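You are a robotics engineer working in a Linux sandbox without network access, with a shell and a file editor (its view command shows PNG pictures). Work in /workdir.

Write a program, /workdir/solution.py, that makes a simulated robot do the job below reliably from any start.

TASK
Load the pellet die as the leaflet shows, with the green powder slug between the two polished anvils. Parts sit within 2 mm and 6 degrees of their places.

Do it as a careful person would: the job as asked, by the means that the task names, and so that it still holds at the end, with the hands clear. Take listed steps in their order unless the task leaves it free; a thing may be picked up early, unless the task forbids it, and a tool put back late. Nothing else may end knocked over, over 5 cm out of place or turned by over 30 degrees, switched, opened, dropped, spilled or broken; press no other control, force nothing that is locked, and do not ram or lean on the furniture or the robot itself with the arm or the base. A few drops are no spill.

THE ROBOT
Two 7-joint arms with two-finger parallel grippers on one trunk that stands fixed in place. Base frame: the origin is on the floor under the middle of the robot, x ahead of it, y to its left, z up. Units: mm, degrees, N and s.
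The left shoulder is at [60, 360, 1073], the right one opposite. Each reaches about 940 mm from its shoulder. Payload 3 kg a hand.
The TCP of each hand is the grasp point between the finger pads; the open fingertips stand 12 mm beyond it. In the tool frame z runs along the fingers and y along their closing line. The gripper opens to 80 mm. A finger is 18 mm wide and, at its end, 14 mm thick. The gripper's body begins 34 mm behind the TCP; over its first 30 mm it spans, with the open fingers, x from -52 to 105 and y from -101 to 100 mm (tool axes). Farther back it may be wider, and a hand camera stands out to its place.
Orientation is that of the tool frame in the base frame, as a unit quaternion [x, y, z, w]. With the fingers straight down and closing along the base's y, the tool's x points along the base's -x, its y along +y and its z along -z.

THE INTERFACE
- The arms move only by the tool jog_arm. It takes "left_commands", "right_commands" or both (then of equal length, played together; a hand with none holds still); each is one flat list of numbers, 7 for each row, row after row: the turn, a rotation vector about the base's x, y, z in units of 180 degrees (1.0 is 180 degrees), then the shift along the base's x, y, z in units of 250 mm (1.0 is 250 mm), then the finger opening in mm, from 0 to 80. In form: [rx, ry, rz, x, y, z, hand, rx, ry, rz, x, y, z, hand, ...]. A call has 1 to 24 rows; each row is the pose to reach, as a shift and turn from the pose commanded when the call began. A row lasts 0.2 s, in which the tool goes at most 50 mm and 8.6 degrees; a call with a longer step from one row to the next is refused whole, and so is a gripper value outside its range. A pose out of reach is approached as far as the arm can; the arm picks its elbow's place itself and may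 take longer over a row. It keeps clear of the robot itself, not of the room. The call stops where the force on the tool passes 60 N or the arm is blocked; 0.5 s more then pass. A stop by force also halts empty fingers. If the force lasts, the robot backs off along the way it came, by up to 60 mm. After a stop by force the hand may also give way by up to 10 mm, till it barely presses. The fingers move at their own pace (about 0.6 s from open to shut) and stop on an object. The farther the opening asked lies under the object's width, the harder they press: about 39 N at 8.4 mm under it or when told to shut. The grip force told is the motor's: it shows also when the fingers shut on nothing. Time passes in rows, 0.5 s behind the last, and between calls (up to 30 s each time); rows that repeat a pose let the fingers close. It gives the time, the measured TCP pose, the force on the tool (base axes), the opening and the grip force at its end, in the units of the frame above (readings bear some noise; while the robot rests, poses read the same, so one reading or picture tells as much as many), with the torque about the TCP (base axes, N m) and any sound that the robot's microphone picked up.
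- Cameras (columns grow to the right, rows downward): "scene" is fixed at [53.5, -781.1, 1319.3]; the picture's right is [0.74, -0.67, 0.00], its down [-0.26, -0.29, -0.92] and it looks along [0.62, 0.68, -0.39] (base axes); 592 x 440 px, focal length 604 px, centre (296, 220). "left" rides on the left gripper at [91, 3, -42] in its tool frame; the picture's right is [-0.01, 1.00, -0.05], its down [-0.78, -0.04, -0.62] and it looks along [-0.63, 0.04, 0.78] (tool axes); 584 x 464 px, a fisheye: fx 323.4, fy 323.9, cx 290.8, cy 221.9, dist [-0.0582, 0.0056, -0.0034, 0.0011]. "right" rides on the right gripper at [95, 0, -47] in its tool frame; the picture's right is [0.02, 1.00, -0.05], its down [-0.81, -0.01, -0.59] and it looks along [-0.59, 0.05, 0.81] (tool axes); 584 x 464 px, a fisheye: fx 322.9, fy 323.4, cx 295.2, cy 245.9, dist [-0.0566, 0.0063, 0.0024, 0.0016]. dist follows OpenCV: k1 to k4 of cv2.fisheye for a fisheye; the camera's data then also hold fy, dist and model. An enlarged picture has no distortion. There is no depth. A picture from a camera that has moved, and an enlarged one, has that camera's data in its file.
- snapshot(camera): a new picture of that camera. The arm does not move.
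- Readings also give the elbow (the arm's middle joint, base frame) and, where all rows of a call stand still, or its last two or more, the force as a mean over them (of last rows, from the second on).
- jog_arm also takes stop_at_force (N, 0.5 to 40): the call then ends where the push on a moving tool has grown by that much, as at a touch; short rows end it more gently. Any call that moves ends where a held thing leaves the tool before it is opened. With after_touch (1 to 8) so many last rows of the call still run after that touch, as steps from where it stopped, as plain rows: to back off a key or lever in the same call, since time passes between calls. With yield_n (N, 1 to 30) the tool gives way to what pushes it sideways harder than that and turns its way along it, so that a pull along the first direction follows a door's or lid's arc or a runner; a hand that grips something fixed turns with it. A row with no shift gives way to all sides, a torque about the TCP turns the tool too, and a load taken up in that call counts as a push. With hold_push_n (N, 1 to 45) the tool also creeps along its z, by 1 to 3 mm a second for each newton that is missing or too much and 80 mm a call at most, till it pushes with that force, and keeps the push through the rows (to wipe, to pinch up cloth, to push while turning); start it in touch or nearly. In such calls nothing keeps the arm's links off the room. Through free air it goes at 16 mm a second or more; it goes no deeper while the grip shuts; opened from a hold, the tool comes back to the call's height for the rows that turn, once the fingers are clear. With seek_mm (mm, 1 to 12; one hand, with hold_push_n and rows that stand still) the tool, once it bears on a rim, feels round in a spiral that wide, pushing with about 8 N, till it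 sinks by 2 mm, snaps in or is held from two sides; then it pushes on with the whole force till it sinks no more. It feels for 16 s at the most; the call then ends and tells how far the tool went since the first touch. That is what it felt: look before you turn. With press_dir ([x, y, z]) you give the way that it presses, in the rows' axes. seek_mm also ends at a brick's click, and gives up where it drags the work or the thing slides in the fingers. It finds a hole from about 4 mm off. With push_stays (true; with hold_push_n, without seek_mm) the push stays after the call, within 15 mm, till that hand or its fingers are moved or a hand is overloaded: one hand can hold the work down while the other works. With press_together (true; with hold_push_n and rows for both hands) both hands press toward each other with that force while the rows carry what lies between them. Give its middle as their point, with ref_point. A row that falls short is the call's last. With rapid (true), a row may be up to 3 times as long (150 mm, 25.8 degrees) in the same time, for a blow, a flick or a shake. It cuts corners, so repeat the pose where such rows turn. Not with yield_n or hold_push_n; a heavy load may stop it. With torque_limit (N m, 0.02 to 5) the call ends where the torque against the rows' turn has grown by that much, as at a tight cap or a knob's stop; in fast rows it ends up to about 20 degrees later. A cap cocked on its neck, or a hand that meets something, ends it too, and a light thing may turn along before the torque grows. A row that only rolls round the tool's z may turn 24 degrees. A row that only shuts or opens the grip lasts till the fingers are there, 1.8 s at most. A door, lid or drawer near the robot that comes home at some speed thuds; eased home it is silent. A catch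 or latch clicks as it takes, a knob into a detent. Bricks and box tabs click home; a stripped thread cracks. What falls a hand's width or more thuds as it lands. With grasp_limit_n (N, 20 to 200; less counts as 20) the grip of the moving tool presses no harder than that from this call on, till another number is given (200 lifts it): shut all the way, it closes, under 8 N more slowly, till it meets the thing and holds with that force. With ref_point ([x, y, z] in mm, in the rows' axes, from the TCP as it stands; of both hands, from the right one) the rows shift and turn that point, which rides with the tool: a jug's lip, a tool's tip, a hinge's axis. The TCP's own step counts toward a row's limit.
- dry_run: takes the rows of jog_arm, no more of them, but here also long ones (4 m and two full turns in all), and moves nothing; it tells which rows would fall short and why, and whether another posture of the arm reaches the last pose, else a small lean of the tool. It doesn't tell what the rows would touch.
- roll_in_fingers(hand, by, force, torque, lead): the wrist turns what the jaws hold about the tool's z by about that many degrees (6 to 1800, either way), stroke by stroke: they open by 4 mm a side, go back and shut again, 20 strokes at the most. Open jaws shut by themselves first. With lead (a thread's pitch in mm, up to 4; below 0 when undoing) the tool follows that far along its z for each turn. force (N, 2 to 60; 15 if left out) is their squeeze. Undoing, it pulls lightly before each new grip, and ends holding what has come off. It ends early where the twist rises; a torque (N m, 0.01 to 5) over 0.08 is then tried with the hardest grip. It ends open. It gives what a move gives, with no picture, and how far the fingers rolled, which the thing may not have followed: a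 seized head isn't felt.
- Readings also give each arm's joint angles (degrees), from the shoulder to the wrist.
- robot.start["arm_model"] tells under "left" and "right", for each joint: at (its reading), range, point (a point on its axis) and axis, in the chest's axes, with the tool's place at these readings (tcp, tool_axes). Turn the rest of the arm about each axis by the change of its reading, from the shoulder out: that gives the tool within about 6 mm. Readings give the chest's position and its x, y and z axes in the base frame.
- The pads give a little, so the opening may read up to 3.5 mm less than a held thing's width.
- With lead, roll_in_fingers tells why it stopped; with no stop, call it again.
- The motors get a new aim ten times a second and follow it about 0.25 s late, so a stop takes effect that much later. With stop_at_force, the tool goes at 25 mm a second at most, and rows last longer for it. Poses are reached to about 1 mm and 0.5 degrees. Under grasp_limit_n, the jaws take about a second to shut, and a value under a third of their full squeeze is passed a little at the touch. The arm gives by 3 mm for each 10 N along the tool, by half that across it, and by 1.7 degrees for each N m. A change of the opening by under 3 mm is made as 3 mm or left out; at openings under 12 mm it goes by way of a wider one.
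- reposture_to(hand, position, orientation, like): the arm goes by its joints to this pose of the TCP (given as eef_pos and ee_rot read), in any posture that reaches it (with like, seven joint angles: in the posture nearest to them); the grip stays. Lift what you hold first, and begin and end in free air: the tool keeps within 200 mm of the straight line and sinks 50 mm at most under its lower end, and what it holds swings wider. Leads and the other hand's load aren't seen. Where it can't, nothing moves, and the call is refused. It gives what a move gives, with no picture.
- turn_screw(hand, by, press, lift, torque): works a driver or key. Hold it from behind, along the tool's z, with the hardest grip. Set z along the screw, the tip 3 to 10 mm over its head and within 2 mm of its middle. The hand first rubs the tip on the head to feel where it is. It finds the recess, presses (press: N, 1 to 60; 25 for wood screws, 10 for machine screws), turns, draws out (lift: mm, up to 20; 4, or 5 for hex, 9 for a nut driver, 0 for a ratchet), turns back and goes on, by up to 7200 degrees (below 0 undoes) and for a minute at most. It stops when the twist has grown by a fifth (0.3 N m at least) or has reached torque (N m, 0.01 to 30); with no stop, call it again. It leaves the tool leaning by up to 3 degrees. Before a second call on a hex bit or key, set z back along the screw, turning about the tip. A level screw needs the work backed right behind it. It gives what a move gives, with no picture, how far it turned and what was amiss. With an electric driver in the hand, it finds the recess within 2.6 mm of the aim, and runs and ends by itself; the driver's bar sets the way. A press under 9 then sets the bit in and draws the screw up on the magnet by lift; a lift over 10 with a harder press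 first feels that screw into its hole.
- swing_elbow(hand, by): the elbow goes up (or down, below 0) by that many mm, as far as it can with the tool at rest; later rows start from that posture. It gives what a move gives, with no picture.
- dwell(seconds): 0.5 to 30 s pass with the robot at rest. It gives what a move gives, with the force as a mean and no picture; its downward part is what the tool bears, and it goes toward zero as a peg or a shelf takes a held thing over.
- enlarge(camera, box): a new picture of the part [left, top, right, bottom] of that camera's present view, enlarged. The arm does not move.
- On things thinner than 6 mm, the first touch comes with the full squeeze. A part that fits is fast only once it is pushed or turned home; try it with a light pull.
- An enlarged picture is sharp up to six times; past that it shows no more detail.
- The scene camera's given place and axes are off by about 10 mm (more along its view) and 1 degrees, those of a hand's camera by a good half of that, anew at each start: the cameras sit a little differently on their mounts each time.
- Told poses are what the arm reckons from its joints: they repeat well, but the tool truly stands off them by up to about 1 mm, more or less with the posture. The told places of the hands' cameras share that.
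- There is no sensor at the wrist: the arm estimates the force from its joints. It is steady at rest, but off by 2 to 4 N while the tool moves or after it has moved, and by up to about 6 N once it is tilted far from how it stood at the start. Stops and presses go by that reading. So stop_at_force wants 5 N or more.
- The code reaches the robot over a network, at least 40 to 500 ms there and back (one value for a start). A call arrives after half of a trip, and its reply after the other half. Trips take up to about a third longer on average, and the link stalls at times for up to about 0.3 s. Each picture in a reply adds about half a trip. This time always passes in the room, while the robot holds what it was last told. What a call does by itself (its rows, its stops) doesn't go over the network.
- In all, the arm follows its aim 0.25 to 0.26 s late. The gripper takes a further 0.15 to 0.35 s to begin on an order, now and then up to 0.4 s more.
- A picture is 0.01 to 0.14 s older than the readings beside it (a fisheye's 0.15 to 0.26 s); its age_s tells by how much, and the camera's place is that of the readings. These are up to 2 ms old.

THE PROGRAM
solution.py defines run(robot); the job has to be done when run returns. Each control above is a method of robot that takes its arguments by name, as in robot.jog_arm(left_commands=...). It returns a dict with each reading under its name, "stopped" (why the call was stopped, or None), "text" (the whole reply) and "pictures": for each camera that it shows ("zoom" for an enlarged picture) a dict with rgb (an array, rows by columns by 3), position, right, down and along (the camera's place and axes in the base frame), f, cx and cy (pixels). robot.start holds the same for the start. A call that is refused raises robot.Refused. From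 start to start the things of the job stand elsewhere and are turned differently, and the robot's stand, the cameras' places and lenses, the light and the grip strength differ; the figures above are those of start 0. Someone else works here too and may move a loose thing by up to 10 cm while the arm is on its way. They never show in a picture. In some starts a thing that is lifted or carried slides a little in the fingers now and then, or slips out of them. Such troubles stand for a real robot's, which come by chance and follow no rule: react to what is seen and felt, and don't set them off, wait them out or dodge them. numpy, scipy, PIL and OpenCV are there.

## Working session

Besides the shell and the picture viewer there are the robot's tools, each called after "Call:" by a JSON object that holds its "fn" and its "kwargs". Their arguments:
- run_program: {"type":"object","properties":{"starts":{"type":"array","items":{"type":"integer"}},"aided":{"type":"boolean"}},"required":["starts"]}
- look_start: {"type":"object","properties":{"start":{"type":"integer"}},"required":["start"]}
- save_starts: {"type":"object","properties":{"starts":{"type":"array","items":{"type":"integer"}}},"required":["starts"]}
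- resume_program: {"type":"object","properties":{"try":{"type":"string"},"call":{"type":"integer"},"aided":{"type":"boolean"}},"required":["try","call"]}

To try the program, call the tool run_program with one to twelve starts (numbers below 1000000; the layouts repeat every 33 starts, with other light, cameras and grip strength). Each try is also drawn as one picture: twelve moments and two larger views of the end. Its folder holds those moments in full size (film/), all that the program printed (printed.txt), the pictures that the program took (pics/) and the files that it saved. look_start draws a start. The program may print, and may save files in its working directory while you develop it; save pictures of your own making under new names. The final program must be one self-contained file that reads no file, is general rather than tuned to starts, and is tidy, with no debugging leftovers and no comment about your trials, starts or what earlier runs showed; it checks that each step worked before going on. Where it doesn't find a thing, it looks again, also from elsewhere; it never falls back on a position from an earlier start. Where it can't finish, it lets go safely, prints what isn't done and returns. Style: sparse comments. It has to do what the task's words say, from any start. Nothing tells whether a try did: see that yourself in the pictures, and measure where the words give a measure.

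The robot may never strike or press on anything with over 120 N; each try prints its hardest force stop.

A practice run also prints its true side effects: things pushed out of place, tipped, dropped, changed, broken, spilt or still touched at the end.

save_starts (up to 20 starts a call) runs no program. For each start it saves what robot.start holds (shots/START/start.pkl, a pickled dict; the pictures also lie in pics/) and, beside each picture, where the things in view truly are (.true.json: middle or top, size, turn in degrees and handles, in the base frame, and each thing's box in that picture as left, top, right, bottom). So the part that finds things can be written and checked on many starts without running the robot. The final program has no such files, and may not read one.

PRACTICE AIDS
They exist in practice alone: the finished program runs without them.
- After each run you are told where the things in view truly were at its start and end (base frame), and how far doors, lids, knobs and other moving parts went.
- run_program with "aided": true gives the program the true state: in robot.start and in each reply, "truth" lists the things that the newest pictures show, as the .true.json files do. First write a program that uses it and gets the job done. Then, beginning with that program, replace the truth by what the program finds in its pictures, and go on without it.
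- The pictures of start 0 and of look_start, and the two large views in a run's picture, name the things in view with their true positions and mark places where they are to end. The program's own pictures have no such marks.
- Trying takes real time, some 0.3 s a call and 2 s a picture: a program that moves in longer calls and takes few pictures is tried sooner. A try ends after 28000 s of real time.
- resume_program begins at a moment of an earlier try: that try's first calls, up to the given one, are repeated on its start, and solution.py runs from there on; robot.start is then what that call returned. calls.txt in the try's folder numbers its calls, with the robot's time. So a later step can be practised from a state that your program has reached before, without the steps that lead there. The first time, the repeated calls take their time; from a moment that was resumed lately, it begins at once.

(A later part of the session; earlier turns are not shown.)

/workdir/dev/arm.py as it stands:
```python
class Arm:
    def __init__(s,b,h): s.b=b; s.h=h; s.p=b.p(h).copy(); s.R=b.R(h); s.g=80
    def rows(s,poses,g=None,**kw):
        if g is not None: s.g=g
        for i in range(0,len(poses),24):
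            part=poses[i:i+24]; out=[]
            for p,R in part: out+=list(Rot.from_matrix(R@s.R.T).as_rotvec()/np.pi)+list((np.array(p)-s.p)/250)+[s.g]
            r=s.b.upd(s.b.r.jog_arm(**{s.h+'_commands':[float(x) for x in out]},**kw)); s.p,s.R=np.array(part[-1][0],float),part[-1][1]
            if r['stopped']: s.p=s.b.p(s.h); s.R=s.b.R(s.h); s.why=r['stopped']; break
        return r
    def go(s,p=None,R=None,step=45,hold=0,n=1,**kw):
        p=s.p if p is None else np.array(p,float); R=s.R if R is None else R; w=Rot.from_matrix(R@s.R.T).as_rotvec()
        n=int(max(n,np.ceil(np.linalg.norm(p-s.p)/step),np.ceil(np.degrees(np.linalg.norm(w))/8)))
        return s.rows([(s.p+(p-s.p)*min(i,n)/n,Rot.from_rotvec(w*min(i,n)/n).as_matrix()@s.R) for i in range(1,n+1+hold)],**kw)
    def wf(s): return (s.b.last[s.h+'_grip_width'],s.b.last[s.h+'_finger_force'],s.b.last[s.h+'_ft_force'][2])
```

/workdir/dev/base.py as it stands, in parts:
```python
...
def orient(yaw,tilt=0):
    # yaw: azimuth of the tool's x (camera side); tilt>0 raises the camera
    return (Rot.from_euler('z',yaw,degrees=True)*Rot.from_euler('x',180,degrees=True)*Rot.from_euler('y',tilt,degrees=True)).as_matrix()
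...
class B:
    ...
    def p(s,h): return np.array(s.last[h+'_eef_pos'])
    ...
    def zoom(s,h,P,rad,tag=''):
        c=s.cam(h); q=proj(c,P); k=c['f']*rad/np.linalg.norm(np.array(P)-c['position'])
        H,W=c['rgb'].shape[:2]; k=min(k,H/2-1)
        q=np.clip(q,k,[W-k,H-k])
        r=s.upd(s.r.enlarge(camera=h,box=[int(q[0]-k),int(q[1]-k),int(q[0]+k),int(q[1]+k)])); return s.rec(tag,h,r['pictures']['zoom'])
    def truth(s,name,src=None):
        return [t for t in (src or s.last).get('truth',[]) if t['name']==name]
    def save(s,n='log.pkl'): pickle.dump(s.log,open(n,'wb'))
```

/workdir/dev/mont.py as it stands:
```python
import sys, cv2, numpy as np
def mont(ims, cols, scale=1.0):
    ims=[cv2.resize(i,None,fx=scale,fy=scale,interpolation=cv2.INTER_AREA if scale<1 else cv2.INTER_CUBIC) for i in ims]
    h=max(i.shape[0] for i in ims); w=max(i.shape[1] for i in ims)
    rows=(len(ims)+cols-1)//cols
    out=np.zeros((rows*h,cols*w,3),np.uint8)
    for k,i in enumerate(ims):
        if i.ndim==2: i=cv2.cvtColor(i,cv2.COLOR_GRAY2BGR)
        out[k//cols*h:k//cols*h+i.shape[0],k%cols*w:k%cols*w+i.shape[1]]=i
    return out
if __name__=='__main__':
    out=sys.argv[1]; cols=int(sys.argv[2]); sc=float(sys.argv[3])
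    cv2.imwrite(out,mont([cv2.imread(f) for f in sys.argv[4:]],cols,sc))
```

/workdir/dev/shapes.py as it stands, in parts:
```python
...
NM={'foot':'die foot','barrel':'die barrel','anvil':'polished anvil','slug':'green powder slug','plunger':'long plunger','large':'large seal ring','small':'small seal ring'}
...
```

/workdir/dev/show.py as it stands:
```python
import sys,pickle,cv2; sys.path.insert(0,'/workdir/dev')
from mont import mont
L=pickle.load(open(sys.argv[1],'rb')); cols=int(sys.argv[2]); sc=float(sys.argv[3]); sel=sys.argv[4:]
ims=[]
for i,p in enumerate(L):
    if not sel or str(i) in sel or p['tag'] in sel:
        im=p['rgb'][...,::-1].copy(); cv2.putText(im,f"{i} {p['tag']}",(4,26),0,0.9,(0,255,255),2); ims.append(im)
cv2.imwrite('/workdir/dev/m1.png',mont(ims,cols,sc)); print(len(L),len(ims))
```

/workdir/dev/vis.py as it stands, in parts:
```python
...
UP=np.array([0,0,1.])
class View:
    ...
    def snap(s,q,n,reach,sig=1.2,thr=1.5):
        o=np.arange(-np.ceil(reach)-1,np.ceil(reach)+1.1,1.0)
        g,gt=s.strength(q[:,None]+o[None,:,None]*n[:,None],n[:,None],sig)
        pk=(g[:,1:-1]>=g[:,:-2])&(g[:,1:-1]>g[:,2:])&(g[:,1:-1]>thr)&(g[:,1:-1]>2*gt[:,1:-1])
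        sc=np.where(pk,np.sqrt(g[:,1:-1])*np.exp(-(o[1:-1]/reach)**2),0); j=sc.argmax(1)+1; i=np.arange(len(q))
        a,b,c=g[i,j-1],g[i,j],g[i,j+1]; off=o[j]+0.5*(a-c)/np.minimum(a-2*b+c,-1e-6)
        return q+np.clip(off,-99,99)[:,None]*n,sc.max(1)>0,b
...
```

View /workdir/dev/m1.png

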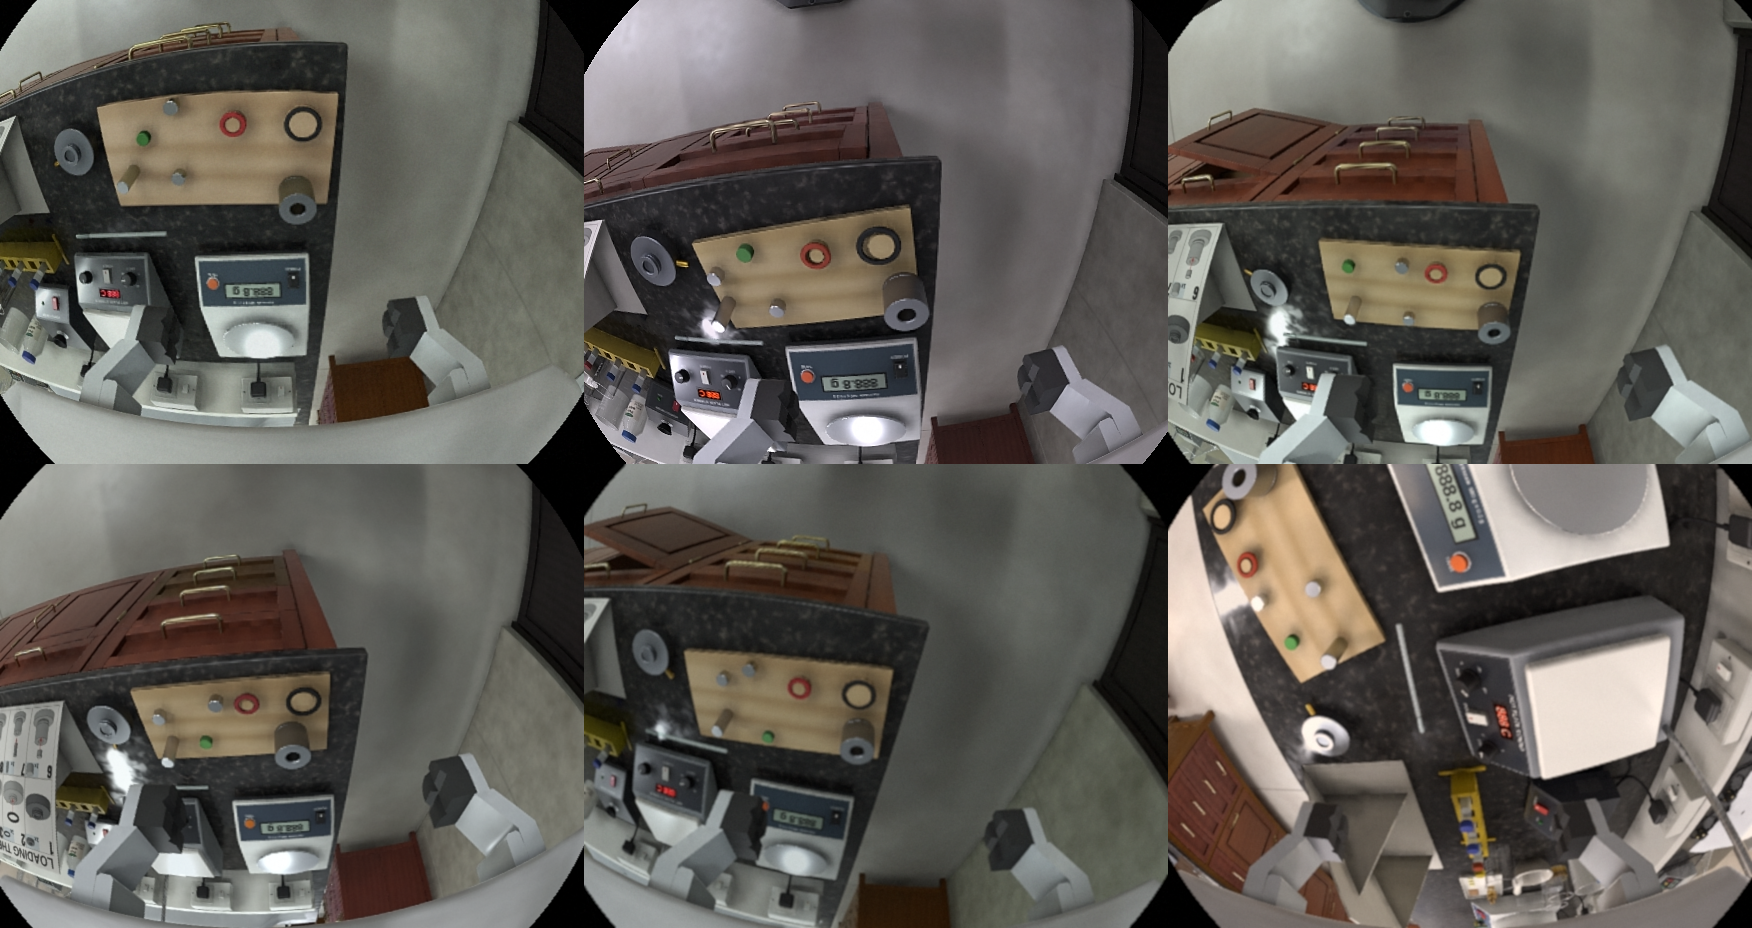

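```bash
cd /workdir && python3 dev/show.py runs/017_start9/log.pkl 7 0.48; cat runs/017_start9/out.txt | cut -c1-200 | head -70
```

```text
31 31
large 0 49 (49.0, 0.0) (49.0, 0.0) (array([652., 180., 873.]), 0, 174.0) [ -0.1   0.2 -22.9]
large 1 48 (48.0, 0.0) (48.0, 0.0) (array([652., 180., 873.]), 0, 174.0) [ -0.1   0.1 -22.8]
large 2 47 (47.8, 2.9) (47.0, 0.0) (array([651., 183., 874.]), 9, 175.0) [ -0.9   3.1 -21.6]
large 3 47 (47.2, 0.6) (47.2, 0.0) (array([654., 180., 891.]), 18, 179.0) [ 1.8  0.1 -4.3]
dwell (array([654., 180., 891.]), 18, 179.0) (47.2, 0.7, 1.6)
dwell (array([654., 180., 891.]), 18, 179.0) (47.2, 0.7, 1.6)
dwell (array([654., 180., 891.]), 18, 179.0) (47.2, 0.5, 1.6)
large over (array([ 630., -169.,  913.]), 18, 137.0) [ 2.5 -1.2 -4.6] (47.2, 0.2, 2.8) F [ 627.8 -168.3  851.9]
[[37.4 36.4 35.4 34.4 33.4 32.4 31.4 30.4 29.4 28.4 27.4 26.4 25.4 24.4 23.4]
 [38.1 36.9 35.8 34.9 33.7 32.5 31.6 30.8 29.8 29.  27.9 27.7 27.7 27.7 27.7]
 [ 0.1  0.2  0.1 -0.8 -0.2  0.4  0.3  0.9  0.9  1.   0.5  1.8  4.1  5.4  7. ]
 [47.2 47.2 47.  47.  47.  47.  47.  47.  47.  47.2 47.  47.2 47.2 47.2 47.2]
 [ 0.4  0.1  0.2  0.1  0.2  0.1  0.   0.1  0.3  0.3  0.1  0.1  0.2  0.1  0.4]]
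large down (array([ 628., -169.,  881.]), 16, 137.0) [ 0.2 -0.7 29.1]
large released (array([ 627., -169.,  875.]), 0, 137.0) [-0.8 -0.7 22.2]
anvil grip (19.6, 23.7, 2.4)
anvil over (array([ 628., -168.,  910.]), 0, -65.0) [  0.4   0.1 -12.8] (19.6, 23.7, -0.1) F [ 626.8 -169.3  851.9]
[[42.6 41.6 40.6 39.6 38.6 37.6 36.6 35.6 34.6 33.6 32.6]
 [42.7 41.6 40.6 39.2 38.1 38.1 37.6 35.4 34.4 34.3 34.3]
 [-0.2 -1.1 -0.7 -1.4 -1.6 -1.6 -0.6 -3.2 -2.1  0.2  1. ]
 [19.6 19.6 19.6 19.6 19.6 19.6 19.6 19.6 19.6 19.6 19.6]
 [24.1 23.9 24.5 23.8 23.8 24.  23.7 24.  23.9 23.9 23.9]]
anvil down (array([ 627., -169.,  887.]), 0, -65.0) [ 0.2  0.3 35.1]
anvil released (array([ 627., -169.,  887.]), 0, -65.0) [ 0.2  0.2 33.8]
barrel grip (50.2, 24.6, 1.3)
barrel over (array([ 626., -169.,  941.]), 0, -167.0) [ -0.9   0.4 -20.5] (50.2, 23.8, -3.0) F [ 626.8 -169.3  851.9]
[[66.5 65.5 64.5 63.5 62.5 61.5 60.5 59.5 58.5 57.5 56.5 55.5 54.5 53.5 52.5 51.5 50.5 49.5 48.5 47.5 46.5]
 [66.  65.5 64.9 63.3 62.6 62.  60.  59.3 58.5 57.3 56.5 55.3 54.7 53.9 52.1 51.7 50.4 50.2 50.2 50.2 50.1]
 [ 0.2  0.5  0.4 -0.3 -0.8 -1.2 -1.4 -1.  -0.8  0.2  0.3  0.3  0.1 -1.1 -1.1 -0.2 -0.2  0.9  3.8  6.9  9.1]
 [50.2 50.2 50.2 50.2 50.2 50.2 50.2 50.2 50.2 50.2 50.2 50.2 50.2 50.2 50.2 50.2 50.2 50.2 50.2 50.2 50.2]
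 [23.9 23.8 23.8 23.8 23.9 24.2 23.3 23.8 23.8 24.  24.  23.5 24.5 24.  24.3 24.  24.6 24.2 24.2 24.1 24.3]]
barrel down (array([ 627., -169.,  902.]), 0, -167.0) [ 0.2  0.3 50.1]
barrel released (array([ 627., -169.,  902.]), 0, -167.0) [ 0.2  0.2 48.2]
slug grip (18.4, 23.2, -0.1)
slug over (array([ 626., -169.,  954.]), 0, -15.0) [ -0.7   0.2 -13.2] (18.4, 23.9, 1.0) F [ 626.8 -169.3  851.9]
[[84.1 83.1 82.1 81.1 80.1 79.1 78.1 77.1 76.1]
 [84.1 83.3 82.  81.  80.  78.9 77.8 77.  75.8]
 [ 0.2 -0.4 -0.1  0.2  0.   0.9  0.8  0.3  0.6]
 [18.4 18.4 18.4 18.4 18.4 18.4 18.4 18.4 18.4]
 [24.1 23.6 24.  23.7 23.8 23.8 24.2 24.3 24.6]]
slug down (array([ 627., -169.,  928.]), 0, -15.0) [ 0.2  0.3 76.1]
slug released (array([ 627., -169.,  901.]), 0, -15.0) [ 0.2  0.2 47.3]
anvil grip (19.2, 24.0, 1.1)
anvil over (array([ 627., -169.,  953.]), 0, -138.0) [ -0.1   0.3 -14.5] (19.2, 24.3, -0.3) F [ 626.8 -169.3  851.9]
[[86.2 85.2 84.2 83.2 82.2 81.2 80.2 79.2 78.2 77.2 76.2 75.2]
 [86.2 85.1 83.8 82.9 81.7 81.8 80.5 79.4 78.  76.9 75.6 75.7]
 [ 0.1 -1.1 -1.2 -1.2 -1.5 -1.6 -1.1 -2.1 -1.8 -1.8 -1.8 -1.9]
 [19.2 19.2 19.2 19.2 19.2 19.2 19.2 19.2 19.2 19.2 19.2 19.2]
 [23.9 23.5 23.9 23.8 24.  23.8 24.2 24.2 23.9 24.  23.5 23.6]]
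anvil down (array([ 627., -169.,  928.]), 0, -137.0) [ 0.2  0.3 76.1]
anvil released (array([ 627., -169.,  916.]), 0, -136.0) [ 0.2  0.2 61.7]
plunger grip (20.0, 23.6, 1.8)
plunger over (array([ 627., -169.,  971.]), 0, 39.0) [  0.3   0.2 -21. ] (20.0, 23.7, -0.4) F [ 626.8 -169.3  851.9]
[[103.9 102.9 101.9 100.9  99.9  98.9  97.9  96.9  95.9  94.9]
 [103.8 102.9 101.7 100.9 100.4  99.   97.8  97.2  97.   96.9]
 [ -0.2  -0.6   0.   -0.1  -0.5  -1.1  -1.9  -1.7   1.1   2.3]
 [ 20.   20.   20.   20.   20.   20.   20.   20.   20.   20. ]
 [ 23.6  23.4  23.9  23.4  24.6  23.3  24.1  24.1  23.7  24.2]]
plunger down (array([ 627., -169.,  949.]), 0, 39.0) [ 0.2  0.3 97.1]
plunger released (array([ 627., -169.,  949.]), 0, 39.0) [ 0.2  0.2 93.5]
small 0 35 (35.2, 0.1) (35.2, 0.1) (array([642., 103., 873.]), 0, -4.0) [ -0.5  -0.2 -22.4]
small 1 34 (34.0, 0.1) (34.0, 0.1) (array([642., 103., 873.]), 0, -4.0) [ -0.1  -0.4 -22.8]
small 2 33 (33.8, 3.1) (33.6, 1.7) (array([642., 103., 886.]), 0, -4.0) [-0.2 -0.1 -9.4]
small over (array([611.,  67., 865.]), 180, -111.0) [ -15.7  236.4 -141.6] (32.4, 0.1, 0.9) F [ 626.8 -169.3  851.9]
[[129.8 128.8 127.8 126.8 125.8 124.8 123.8 122.8 121.8 120.8 119.8 118.8 117.8 116.8]
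 [ 25.3  24.1  23.1  22.1  21.2  20.2  19.6  18.4  17.7  16.6  15.7  14.7  13.2  12.3]
 [ -2.5  -3.5  -1.5  -1.3  -1.5  -1.2  -1.1  -1.2  -1.9  -2.1  -2.8  -1.8  -2.   -1.7]
 [ 32.4  32.4  32.4  32.4  32.4  32.4  32.4  32.4  32.4  32.4  32.4  32.4  32.4  32.4]
 [  0.1   0.1   0.    0.1   0.1   0.1   0.    0.2   0.    0.    0.1   0.1   0.1   0.1]]
small down (array([611.,  67., 865.]), 180, -111.0) [-15.8 236.3  13.1]
```

View /workdir/dev/m1.png

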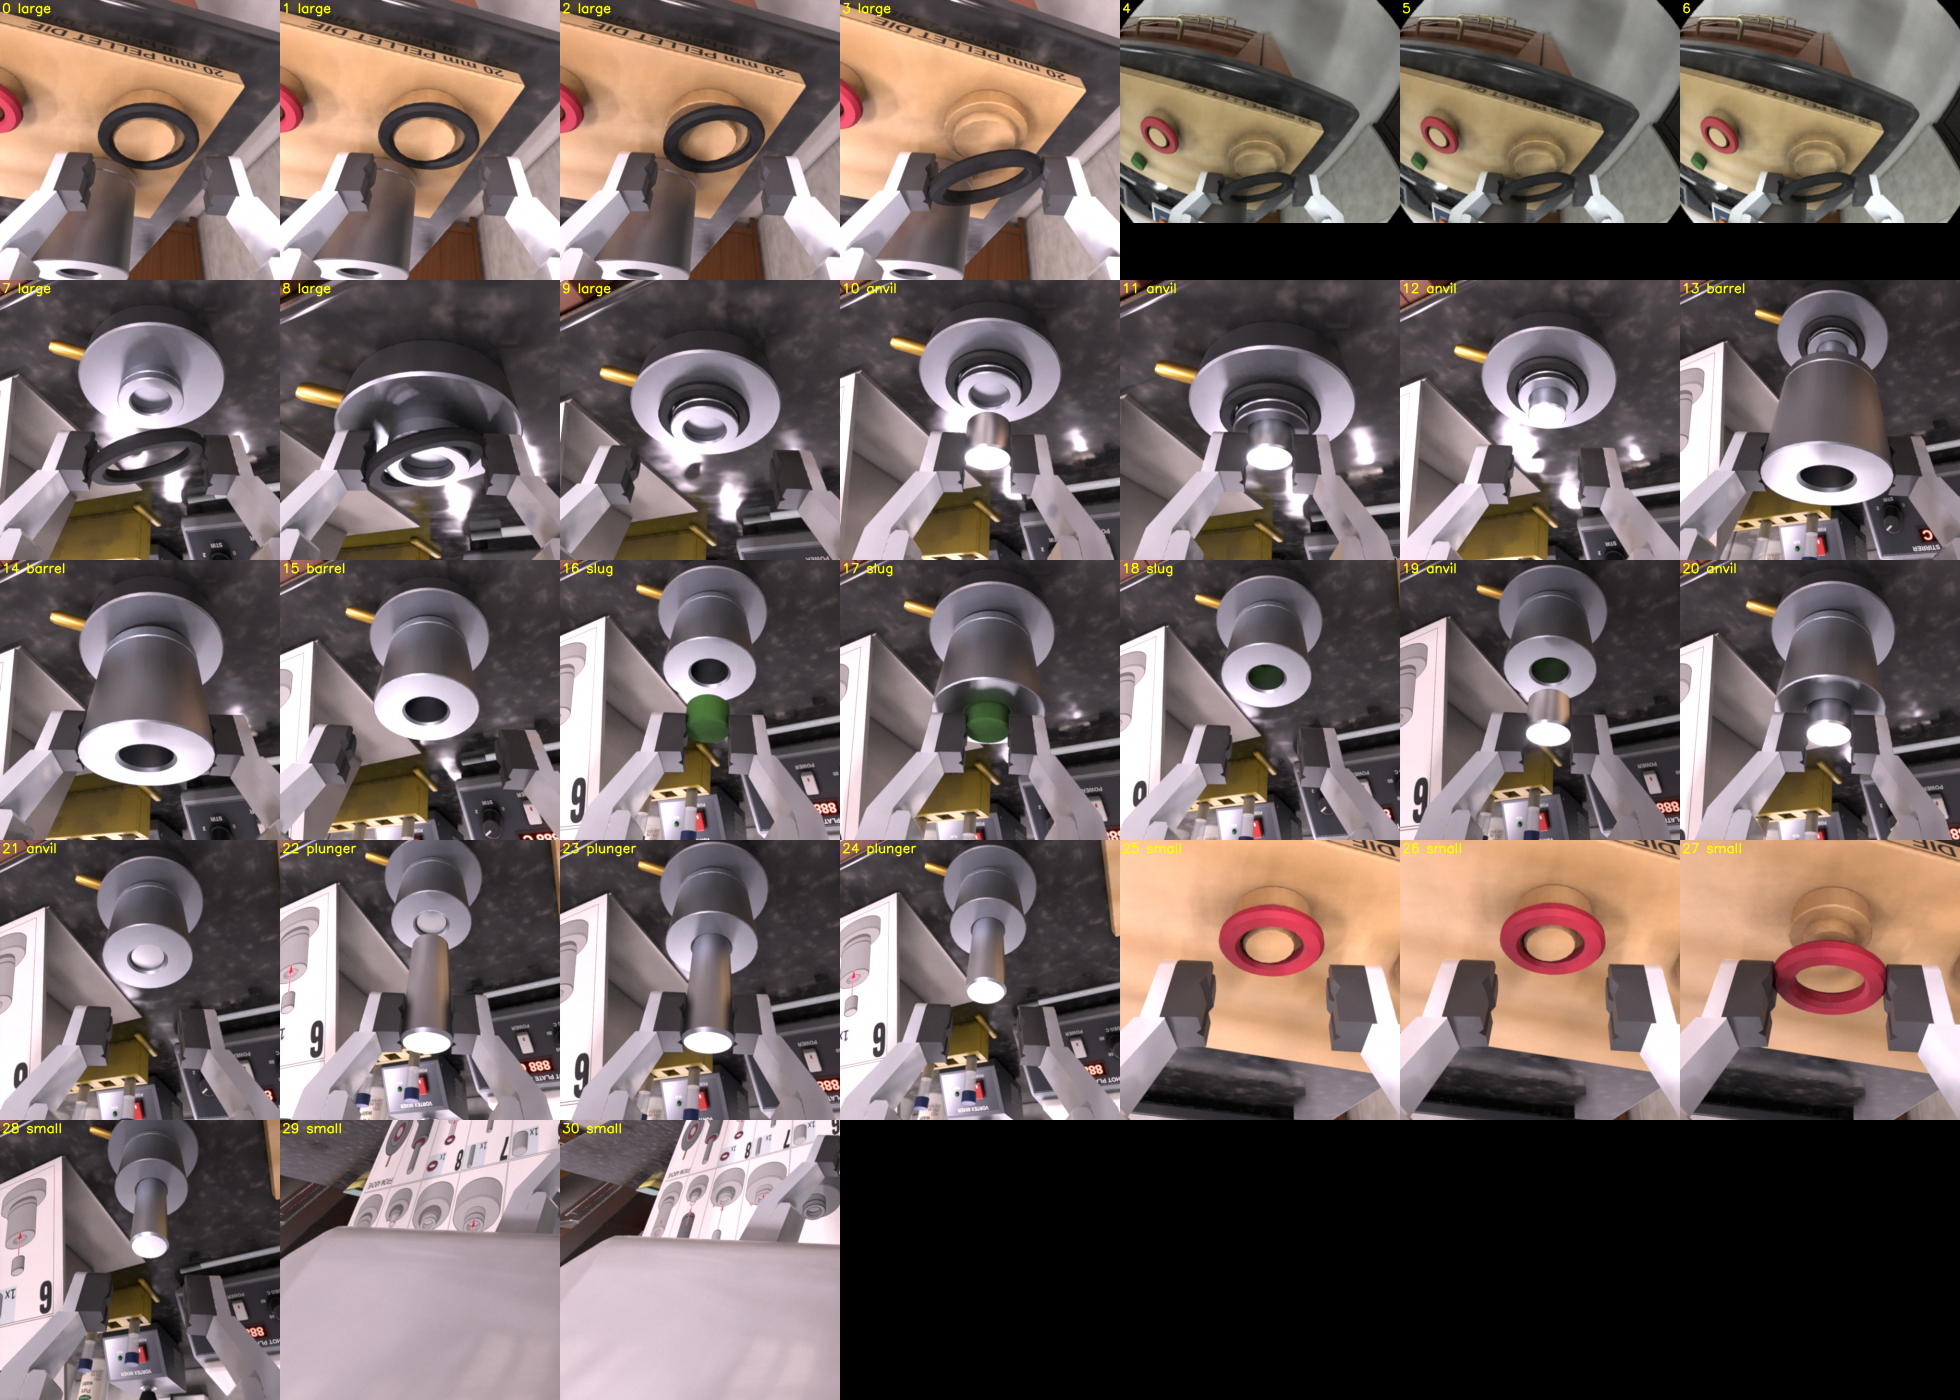

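View /workdir/start0/pics/000_scene.png

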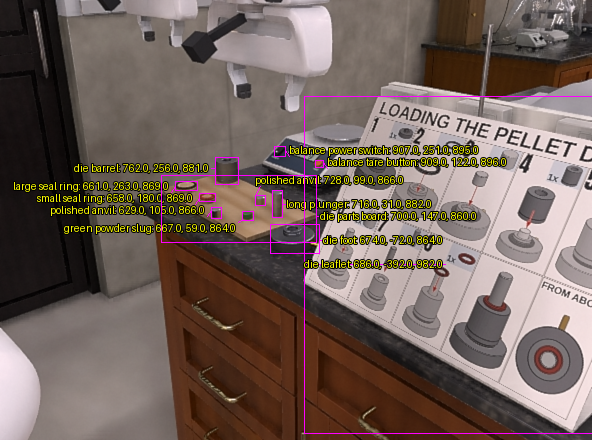

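```bash
cd /workdir && cut -c1-150 runs/017_start9/calls.txt | sed -n '185,215p'; head -5 runs/018_start9/calls.txt | cut -c1-200; cat dev/exp10.py; cat runs/018_start9/out.txt | cut -c1-220 | head -40
```

```text
185 273.2 s jog_arm
186 275.3 s jog_arm
187 277.1 s jog_arm
188 279.3 s jog_arm
189 280.2 s jog_arm
190 280.3 s enlarge
191 282.1 s jog_arm
192 283.1 s jog_arm
193 284.9 s jog_arm
194 287.1 s jog_arm
195 288.1 s jog_arm
196 288.1 s enlarge
197 289.9 s jog_arm
198 290.9 s jog_arm
199 292.9 s jog_arm
200 295.1 s jog_arm
201 296.1 s jog_arm
202 296.1 s enlarge
203 297.8 s jog_arm
204 301.2 s jog_arm
205 301.9 s jog_arm
206 302.0 s enlarge
207 303.8 s jog_arm
208 304.6 s jog_arm
209 305.6 s jog_arm
210 306.8 s jog_arm
211 308.0 s jog_arm
212 309.1 s jog_arm
213 310.3 s jog_arm
214 311.5 s jog_arm
215 312.7 s jog_arm
1 2.2 s jog_arm
2 3.5 s jog_arm
3 4.9 s jog_arm
4 5.0 s snapshot
5 6.2 s jog_arm
np.set_printoptions(precision=1,suppress=True,linewidth=170)
def run(robot):
    b=B(robot)
    try: go(b,robot)
    finally: pass
def go(b,robot):
    h='left'; a=Arm(b,h); o=Arm(b,'right'); o.go([300,-550,1200]); f=open('out.txt','w')
    def say(*x): print(*x,file=f,flush=True)
    T=lambda n,i=0:b.truth(NM[n],robot.start)[i]
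    k=np.mean([T('plunger')['size'][2]/50,T('barrel')['size'][2]/48,T('barrel')['size'][0]/50,T('large')['size'][0]/48,T('small')['size'][0]/34])
    def tr(n):
        b.snap(h); t=b.truth(NM[n]); return np.array(t[0]['centre']),t[0]['tilt'],t[0]['yaw']
    def feel(m=4):
        out=[]
        for i in range(m): b.upd(robot.dwell(seconds=.5)); out.append('%.1f/%.1f'%a.wf()[:2])
        return ' '.join(out)
    rng=np.random.default_rng(1)
    for n,y0 in (('large',180),('small',100)):
        c0=np.array(T(n)['centre']); r=max(r for r,z in SH[n][0])*k; g=round(2*r*.966); done=0
        a.go(np.r_[a.p[:2],1000]); a.go(c0+UP*120,orient(y0),g=round(2*r+8)); t=tr(n)
        for i in range(26):
            c=np.r_[t[0][:2],c0[2]-2.5*k]; dy=rng.uniform(-6,6); R=orient(y0+(t[2]+15-y0+15)%30-15+dy); tip=-3
            a.go(c+UP*22,R,g=round(2*r+8)); a.go(c+UP*(12+tip),R,hold=1); a.go(g=g,hold=3); w=a.wf()[:2]; g0=g
            g+=-1 if w[1]<.3 else (1 if 30>w[1]>5 else 0)
            if not .25<w[1]<5: say(n,'dy %.0f'%dy,g0,w); a.go(g=round(2*r+8),hold=3); continue
            r1=a.go(a.p+UP*7,step=1); t=tr(n); d=lambda:'[%.0f %d]'%(t[0][2]-b.p(h)[2]+12,t[1]); msg=[n,'dy %.0f'%dy,g0,w,'S' if r1['stopped'] else '',d()]
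            if t[0][2]-c0[2]>2:
                msg+=[feel()]; p=a.p.copy(); a.rows([(p+UP*(j%6<3)*8,R) for j in range(24)]); t=tr(n); msg+=[d()]
                for dg in (3,6,0):
                    if t[0][2]-c0[2]>2: a.go(g=g0-dg,hold=3); msg+=['| -%d'%dg,feel(3)]; a.rows([(p+UP*(j%6<3)*8,R) for j in range(24)]); t=tr(n); msg+=[d()]
                if t[0][2]-c0[2]>2: a.go(a.p+np.r_[c0[:2]-t[0][:2],0]); a.go(a.p-UP*(t[0][2]-c0[2]+.5),step=1,hold=2); msg+=['| down',feel(2)]
                done+=1
            say(*msg); a.go(g=round(2*r+8),hold=3); a.go(a.p+UP*10); t=tr(n)
            if done>=7: break
large dy 0 48 (48.0, 0.7)  [4 3] 48.0/0.0 48.0/0.4 48.0/0.2 48.0/0.3 [3 3] | -3 46.0/0.0 46.0/0.1 46.0/0.0 [-1 11]
large dy 5 48 (48.4, 0.8)  [6 13] 48.2/0.0 48.2/0.0 48.2/0.8 48.2/0.3 [6 13] | -3 45.2/0.1 45.2/0.0 45.2/0.0 [-0 14]
large dy -4 48 (48.6, 0.9)  [1 9]
large dy 5 48 (48.2, 1.2)  [9 12] 48.2/0.6 48.2/0.0 48.2/0.5 48.2/0.2 [8 12] | -3 45.2/0.1 45.2/0.0 45.2/0.1 [0 12]
large dy -2 48 (48.8, 0.6)  [0 9]
large dy -1 48 (48.4, 0.5)  [-0 10]
large dy 4 48 (48.6, 1.0)  [7 9] 48.4/0.2 48.4/0.5 48.4/0.2 48.4/0.4 [7 9] | -3 45.6/0.0 45.6/0.0 45.6/0.0 [-1 12]
large dy -1 48 (48.2, 1.2)  [5 9] 47.6/0.5 47.6/0.1 47.6/0.6 47.6/0.3 [5 9] | -3 45.8/0.0 45.8/0.0 45.8/0.0 [-0 11]
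large dy 1 48 (48.4, 1.6)  [6 9] 48.0/0.7 48.0/0.8 48.0/0.7 48.0/0.0 [6 9] | -3 45.2/0.1 45.2/0.1 45.2/0.0 [-0 12]
large dy -6 48 (48.8, 1.6)  [6 12] 48.2/0.8 48.2/1.0 48.2/0.4 48.2/0.5 [6 12] | -3 45.4/0.0 45.4/0.1 45.4/0.0 [-0 19]
small dy 3 34 (34.4, 0.0)
small dy 0 33 (33.8, 4.8) S [4 1]
small dy -2 33 (34.0, 5.0)
small dy 3 33 (34.0, 7.2)
small dy -2 34 (34.2, 0.6)  [6 0] 34.2/0.4 34.2/0.0 34.2/0.1 34.2/0.8 [5 0] | -3 29.8/0.1 29.8/0.1 29.8/0.1 [-3 0]
small dy -1 34 (34.0, 0.3)  [6 0] 34.0/0.7 34.0/0.6 34.0/0.5 34.0/0.5 [5 0] | -3 29.8/2.9 29.6/1.8 29.6/1.5 [-3 0]
small dy -4 34 (34.4, 2.3)  [6 0] 34.4/2.0 34.4/2.0 34.4/1.6 34.4/1.6 [2 0] | -3 31.2/0.0 31.2/0.1 31.2/0.0 [-3 30]
small dy -1 34 (33.8, 0.6)  [-2 30]
small dy -4 34 (34.2, 0.2)
small dy -3 33 (33.6, 1.1)  [-2 30]
small dy 3 33 (33.2, 1.5)  [-2 30]
small dy -3 33 (33.2, 0.0)
small dy -0 32 (32.0, 0.5)  [-2 30]
small dy 6 32 (32.2, 0.6)  [-2 30]
small dy 6 32 (32.6, 1.1)  [-2 30]
small dy 3 32 (32.0, 0.6)  [-3 30]
small dy 0 32 (32.4, 0.3)  [-2 30]
small dy -3 32 (32.0, 0.5)  [-3 30]
small dy -4 32 (32.2, 0.3)  [-2 30]
small dy 6 32 (32.6, 0.6)  [-3 30]
small dy 0 32 (32.2, 0.3)  [-2 30]
small dy -5 32 (32.2, 1.4)  [-2 30]
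small dy 1 32 (31.8, 1.1)  [-2 30]
small dy 3 32 (32.8, 0.2)
small dy 1 31 (34.0, 6.4)
small dy 5 32 (36.0, 10.8)
```

```bash
cd /workdir && cut -c1-150 runs/017_start9/calls.txt | sed -n '176,186p'; cat > dev/exp12.py <<'EOF'
np.set_printoptions(precision=1,suppress=True,linewidth=170)
def run(robot):
    b=B(robot)
    try: go(b,robot)
    finally: b.save()
def go(b,robot):
    h='left'; a=Arm(b,h); f=open('out.txt','w')
    def say(*x): print(*x,file=f,flush=True)
    k=1.039; F=np.array([627.,-169.,851.9]); H=F[2]+150
    def tr(n):
        t=b.truth(NM[n]); return np.array(t[0]['centre']),t[0]['tilt'],t[0]['yaw']
    n='small'; r=17*k; b.snap(h); t=tr(n); c0=t[0]; g=round(2*r*.966); rng=np.random.default_rng(SEED)
    for i in range(20):
        c=np.r_[t[0][:2],c0[2]-2.5*k]; dy=rng.uniform(-6,6); R=orient(150+(t[2]+15-150+15)%30-15+dy); tip=-1.5
        a.go(c+UP*22,R,g=round(2*r+8)); a.go(c+UP*(12+tip),R,hold=1); a.go(g=g,hold=3); w=a.wf()[:2]; say(dy,g,w)
        if .25<w[1]<1.6:
            a.go(a.p+UP*7,step=1); b.snap(h); t=tr(n); say(t,a.wf())
            if t[0][2]-c0[2]>4: break
        a.go(g=round(2*r+8),hold=3)
    off=t[0]-b.p(h)
    a.go(np.r_[a.p[:2],H],step=30); a.go(F+UP*(119*k+9)-off,step=40); b.zoom(h,a.p-UP*15,35,n); t=tr(n); off=t[0]-b.p(h); P=tr('plunger'); say('over',t,off,P,a.wf())
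    F[:2]=P[0][:2]; out=[]
    for z in np.arange(119*k+5,119*k-14,-1.):
        a.go(F+UP*z-off,hold=2); b.snap(h); t=tr(n); out.append((z,*(t[0]-F),t[1],*b.last['left_mean force'],*a.wf()[:2]))
    say(np.array(out).T); b.zoom(h,a.p-UP*15,35,n); out=[]
    for z in np.arange(119*k-16,78*k,-4.):
        a.go(F+UP*z-off,step=1,hold=2); b.snap(h); t=tr(n); out.append((z,*(t[0]-F),t[1],*b.last['left_mean force'],*a.wf()[:2]))
    say(np.array(out).T); b.zoom(h,a.p-UP*15,35,n)
    a.go(g=50,hold=4); b.snap(h); say(tr(n)[0]-F,tr(n)); a.go(a.p+UP*60,step=10); b.zoom(h,F+UP*90,50,n)
    b.log=[p for p in b.log if p['tag']]
EOF
(echo SEED=1; cat dev/base.py dev/vis.py dev/shapes.py dev/arm.py dev/exp12.py) > solution.py
```

```text
176 261.6 s jog_arm
177 262.7 s jog_arm
178 263.9 s jog_arm
179 265.1 s jog_arm
180 265.1 s enlarge
181 267.8 s jog_arm
182 269.6 s jog_arm
183 269.6 s enlarge
184 270.4 s jog_arm
185 273.2 s jog_arm
186 275.3 s jog_arm
```

Call:
{"fn": "resume_program", "kwargs": {"try": "017_start9", "call": 184, "aided": true}}

```text
start 9: the program ran to its end; ended at 344 s after 86 calls; force stops 0; side effects: none; picture: runs/020_start9/film.png
truly, at the start (base frame, mm): die foot middle [621.0, -174.0, 868.0], turned 130.0 degrees; large seal ring middle [652.0, 180.0, 873.0], turned 174.0 degrees; polished anvil middle [618.0, 32.0, 870.0], turned -126.0 degrees; die barrel middle [717.0, 155.0, 887.0], turned -137.0 degrees; green powder slug middle [705.0, 49.0, 868.0], turned 14.0 degrees; polished anvil middle [637.0, -25.0, 870.0], turned 162.0 degrees; long plunger middle [717.0, -24.0, 888.0], turned 69.0 degrees; small seal ring middle [642.0, 103.0, 873.0], turned -4.0 degrees; die parts board middle [682.0, 70.0,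 863.0], turned -97.0 degrees; die leaflet middle [669.0, -470.0, 984.0], turned -95.0 degrees; chalk suspension tube middle [850.0, -326.0, 904.0], turned -96.0 degrees; chalk suspension tube middle [841.0, -401.0, 904.0], turned -96.0 degrees
truly, at the end (base frame, mm): die foot middle [620.0, -175.0, 868.0], turned 130.0 degrees; large seal ring middle [627.0, -169.0, 875.0], turned 137.0 degrees; die barrel middle [627.0, -169.0, 902.0], turned -167.0 degrees; long plunger middle [627.0, -169.0, 949.0], turned 40.0 degrees; small seal ring middle [627.0, -169.0, 930.0], turned -6.0 degrees; glass rod middle [836.0, -138.0, 855.0], turned -96.0 degrees; hot plate stirrer speed dial middle [879.0, -224.0, 907.0], turned to 178.1 degrees (shut 0.0, open 240.0); hot plate stirrer power switch middle [886.0, -174.0, 899.0], turned to -7.0 degrees (shut -7.0, open 7.0); hot plate stirrer heat dial middle [890.0, -123.0, 907.0], turned to 82.9 degrees (shut 0.0, open 240.0); die parts board middle [682.0, 69.0, 863.0], turned -97.0 degrees; chalk suspension tube middle [850.0, -326.0, 904.0], turned -96.0 degrees; die leaflet middle [669.0, -470.0, 984.0], turned -95.0 degrees; chalk suspension tube middle [841.0, -401.0, 904.0], turned -96.0 degrees; batch 19 vial middle [594.0, -298.0, 690.0], turned -118.0 degrees; batch 20 vial middle [638.0, -305.0, 690.0], turned -76.0 degrees; yellow tube rack middle [839.0, -420.0, 875.0], turned -96.0 degrees
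truly, parts that move: balance power switch turns from -7 (shut) to 7 (open) degrees: -7 at the start, -7 to -7 on the way, -7 at the end; balance tare button slides from 0 (shut) to 3 (open) mm: -0 at the start, -0 to -0 on the way, -0 at the end; hot plate stirrer heat dial turns from 0 (shut) to 240 (open) degrees: 82.9 at the start, 82.9 to 82.9 on the way, 82.9 at the end; main bench first top drawer slides from 0 (shut) to 370 (open) mm: 0 at the start, 0 to 0 on the way, 0 at the end; balance pan slides from -1 (shut) to 6 (open) mm: 0 at the start, 0 to 0 on the way, 0 at the end; hot plate stirrer power switch turns from -7 (shut) to 7 (open) degrees: -7 at the start, -7 to -7 on the way, -7 at the end; hot plate stirrer speed dial turns from 0 (shut) to 240 (open) degrees: 178.1 at the start, 178.1 to 178.1 on the way, 178.1 at the end; main bench first upper drawer slides from 0 (shut) to 370 (open) mm: 0 at the start, 0 to 0 on the way, 0 at the end
```

```bash
cd /workdir && cat runs/020_start9/out.txt | cut -c1-200; python3 dev/show.py runs/020_start9/log.pkl 4 0.8
```

```text
0.1418594964030806 34 (34.0, 0.1)
5.405564355911224 34 (33.6, 22.7)
-4.270084647364396 34 (34.4, 1.7)
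5.383793365646927 34 (33.6, 22.4)
-2.2580225758741745 34 (34.2, 1.5)
(array([642., 103., 879.]), 0, -4.0) (34.0, 1.5, 0.5)
over (array([ 627., -169.,  984.]), 0, -4.0) [ 0.1 -0.9 -9. ] (array([ 627., -169.,  949.]), 0, 39.0) (34.0, 0.8, 1.4)
[[128.6 127.6 126.6 125.6 124.6 123.6 122.6 121.6 120.6 119.6 118.6 117.6 116.6 115.6 114.6 113.6 112.6 111.6 110.6]
 [  0.    0.    0.    0.    0.    0.    0.    0.    0.    0.    0.    0.    0.    0.    0.    0.    0.    0.    0. ]
 [  1.    1.    1.    1.    1.    1.    1.    1.    1.    1.    1.    1.    1.    1.    1.    1.    1.    1.    1. ]
 [129.1 128.1 127.1 126.1 125.1 123.1 123.1 121.1 120.1 119.1 118.1 117.1 116.1 115.1 114.1 113.1 112.1 111.1 110.1]
 [  0.    0.    0.    0.    0.    3.    7.    9.    9.    9.    9.    9.    9.    9.    9.    9.    9.    9.    9. ]
 [  1.4   1.8  -0.7  -0.1  -0.8  -0.5  -0.6  -0.3  -0.8  -1.3  -0.4  -1.   -0.5  -0.1   0.1   0.8   0.1  -1.5  -1.7]
 [ -0.7  -0.5   0.    0.8   0.5   0.3  -0.4  -1.   -0.9  -0.3   0.1  -0.6  -1.4  -2.   -2.1  -1.9  -2.1  -1.6  -1.2]
 [  0.1   1.3   0.8   0.3  -0.5   0.1   1.6   0.1  -0.2   0.3   0.2   0.3  -0.4  -0.6   0.4   0.4   1.    1.9   2.2]
 [ 34.   34.   34.   34.   34.   34.   34.   34.   34.   34.   34.   34.   34.   34.   34.   34.   34.   34.   34. ]
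 [  0.6   1.3   1.3   1.1   1.    0.7   0.8   1.    0.8   1.    1.2   0.7   0.5   0.6   1.3   0.7   0.4   0.8   0.8]]
[[107.6 103.6  99.6  95.6  91.6  87.6  83.6]
 [  0.    0.    0.    0.    0.    0.    0. ]
 [  1.    1.    1.    1.    1.    1.    1. ]
 [107.1 103.1 100.1  95.1  91.1  88.1  83.1]
 [  9.    9.    9.    9.    9.    9.    9. ]
 [  0.9   1.1  -0.9  -0.8   1.6  -0.4  -0.7]
 [ -3.   -1.7  -0.3   0.8  -0.4   0.    0.1]
 [  2.3   1.4   2.8   1.2   1.5   2.3   2.1]
 [ 34.   34.   34.   34.   34.   34.   34. ]
 [  0.4   0.9   1.    1.4   0.9   1.2   0.7]]
[ 0.   0.  78.1] (array([ 627., -169.,  930.]), 0, -6.0)
4 4
```

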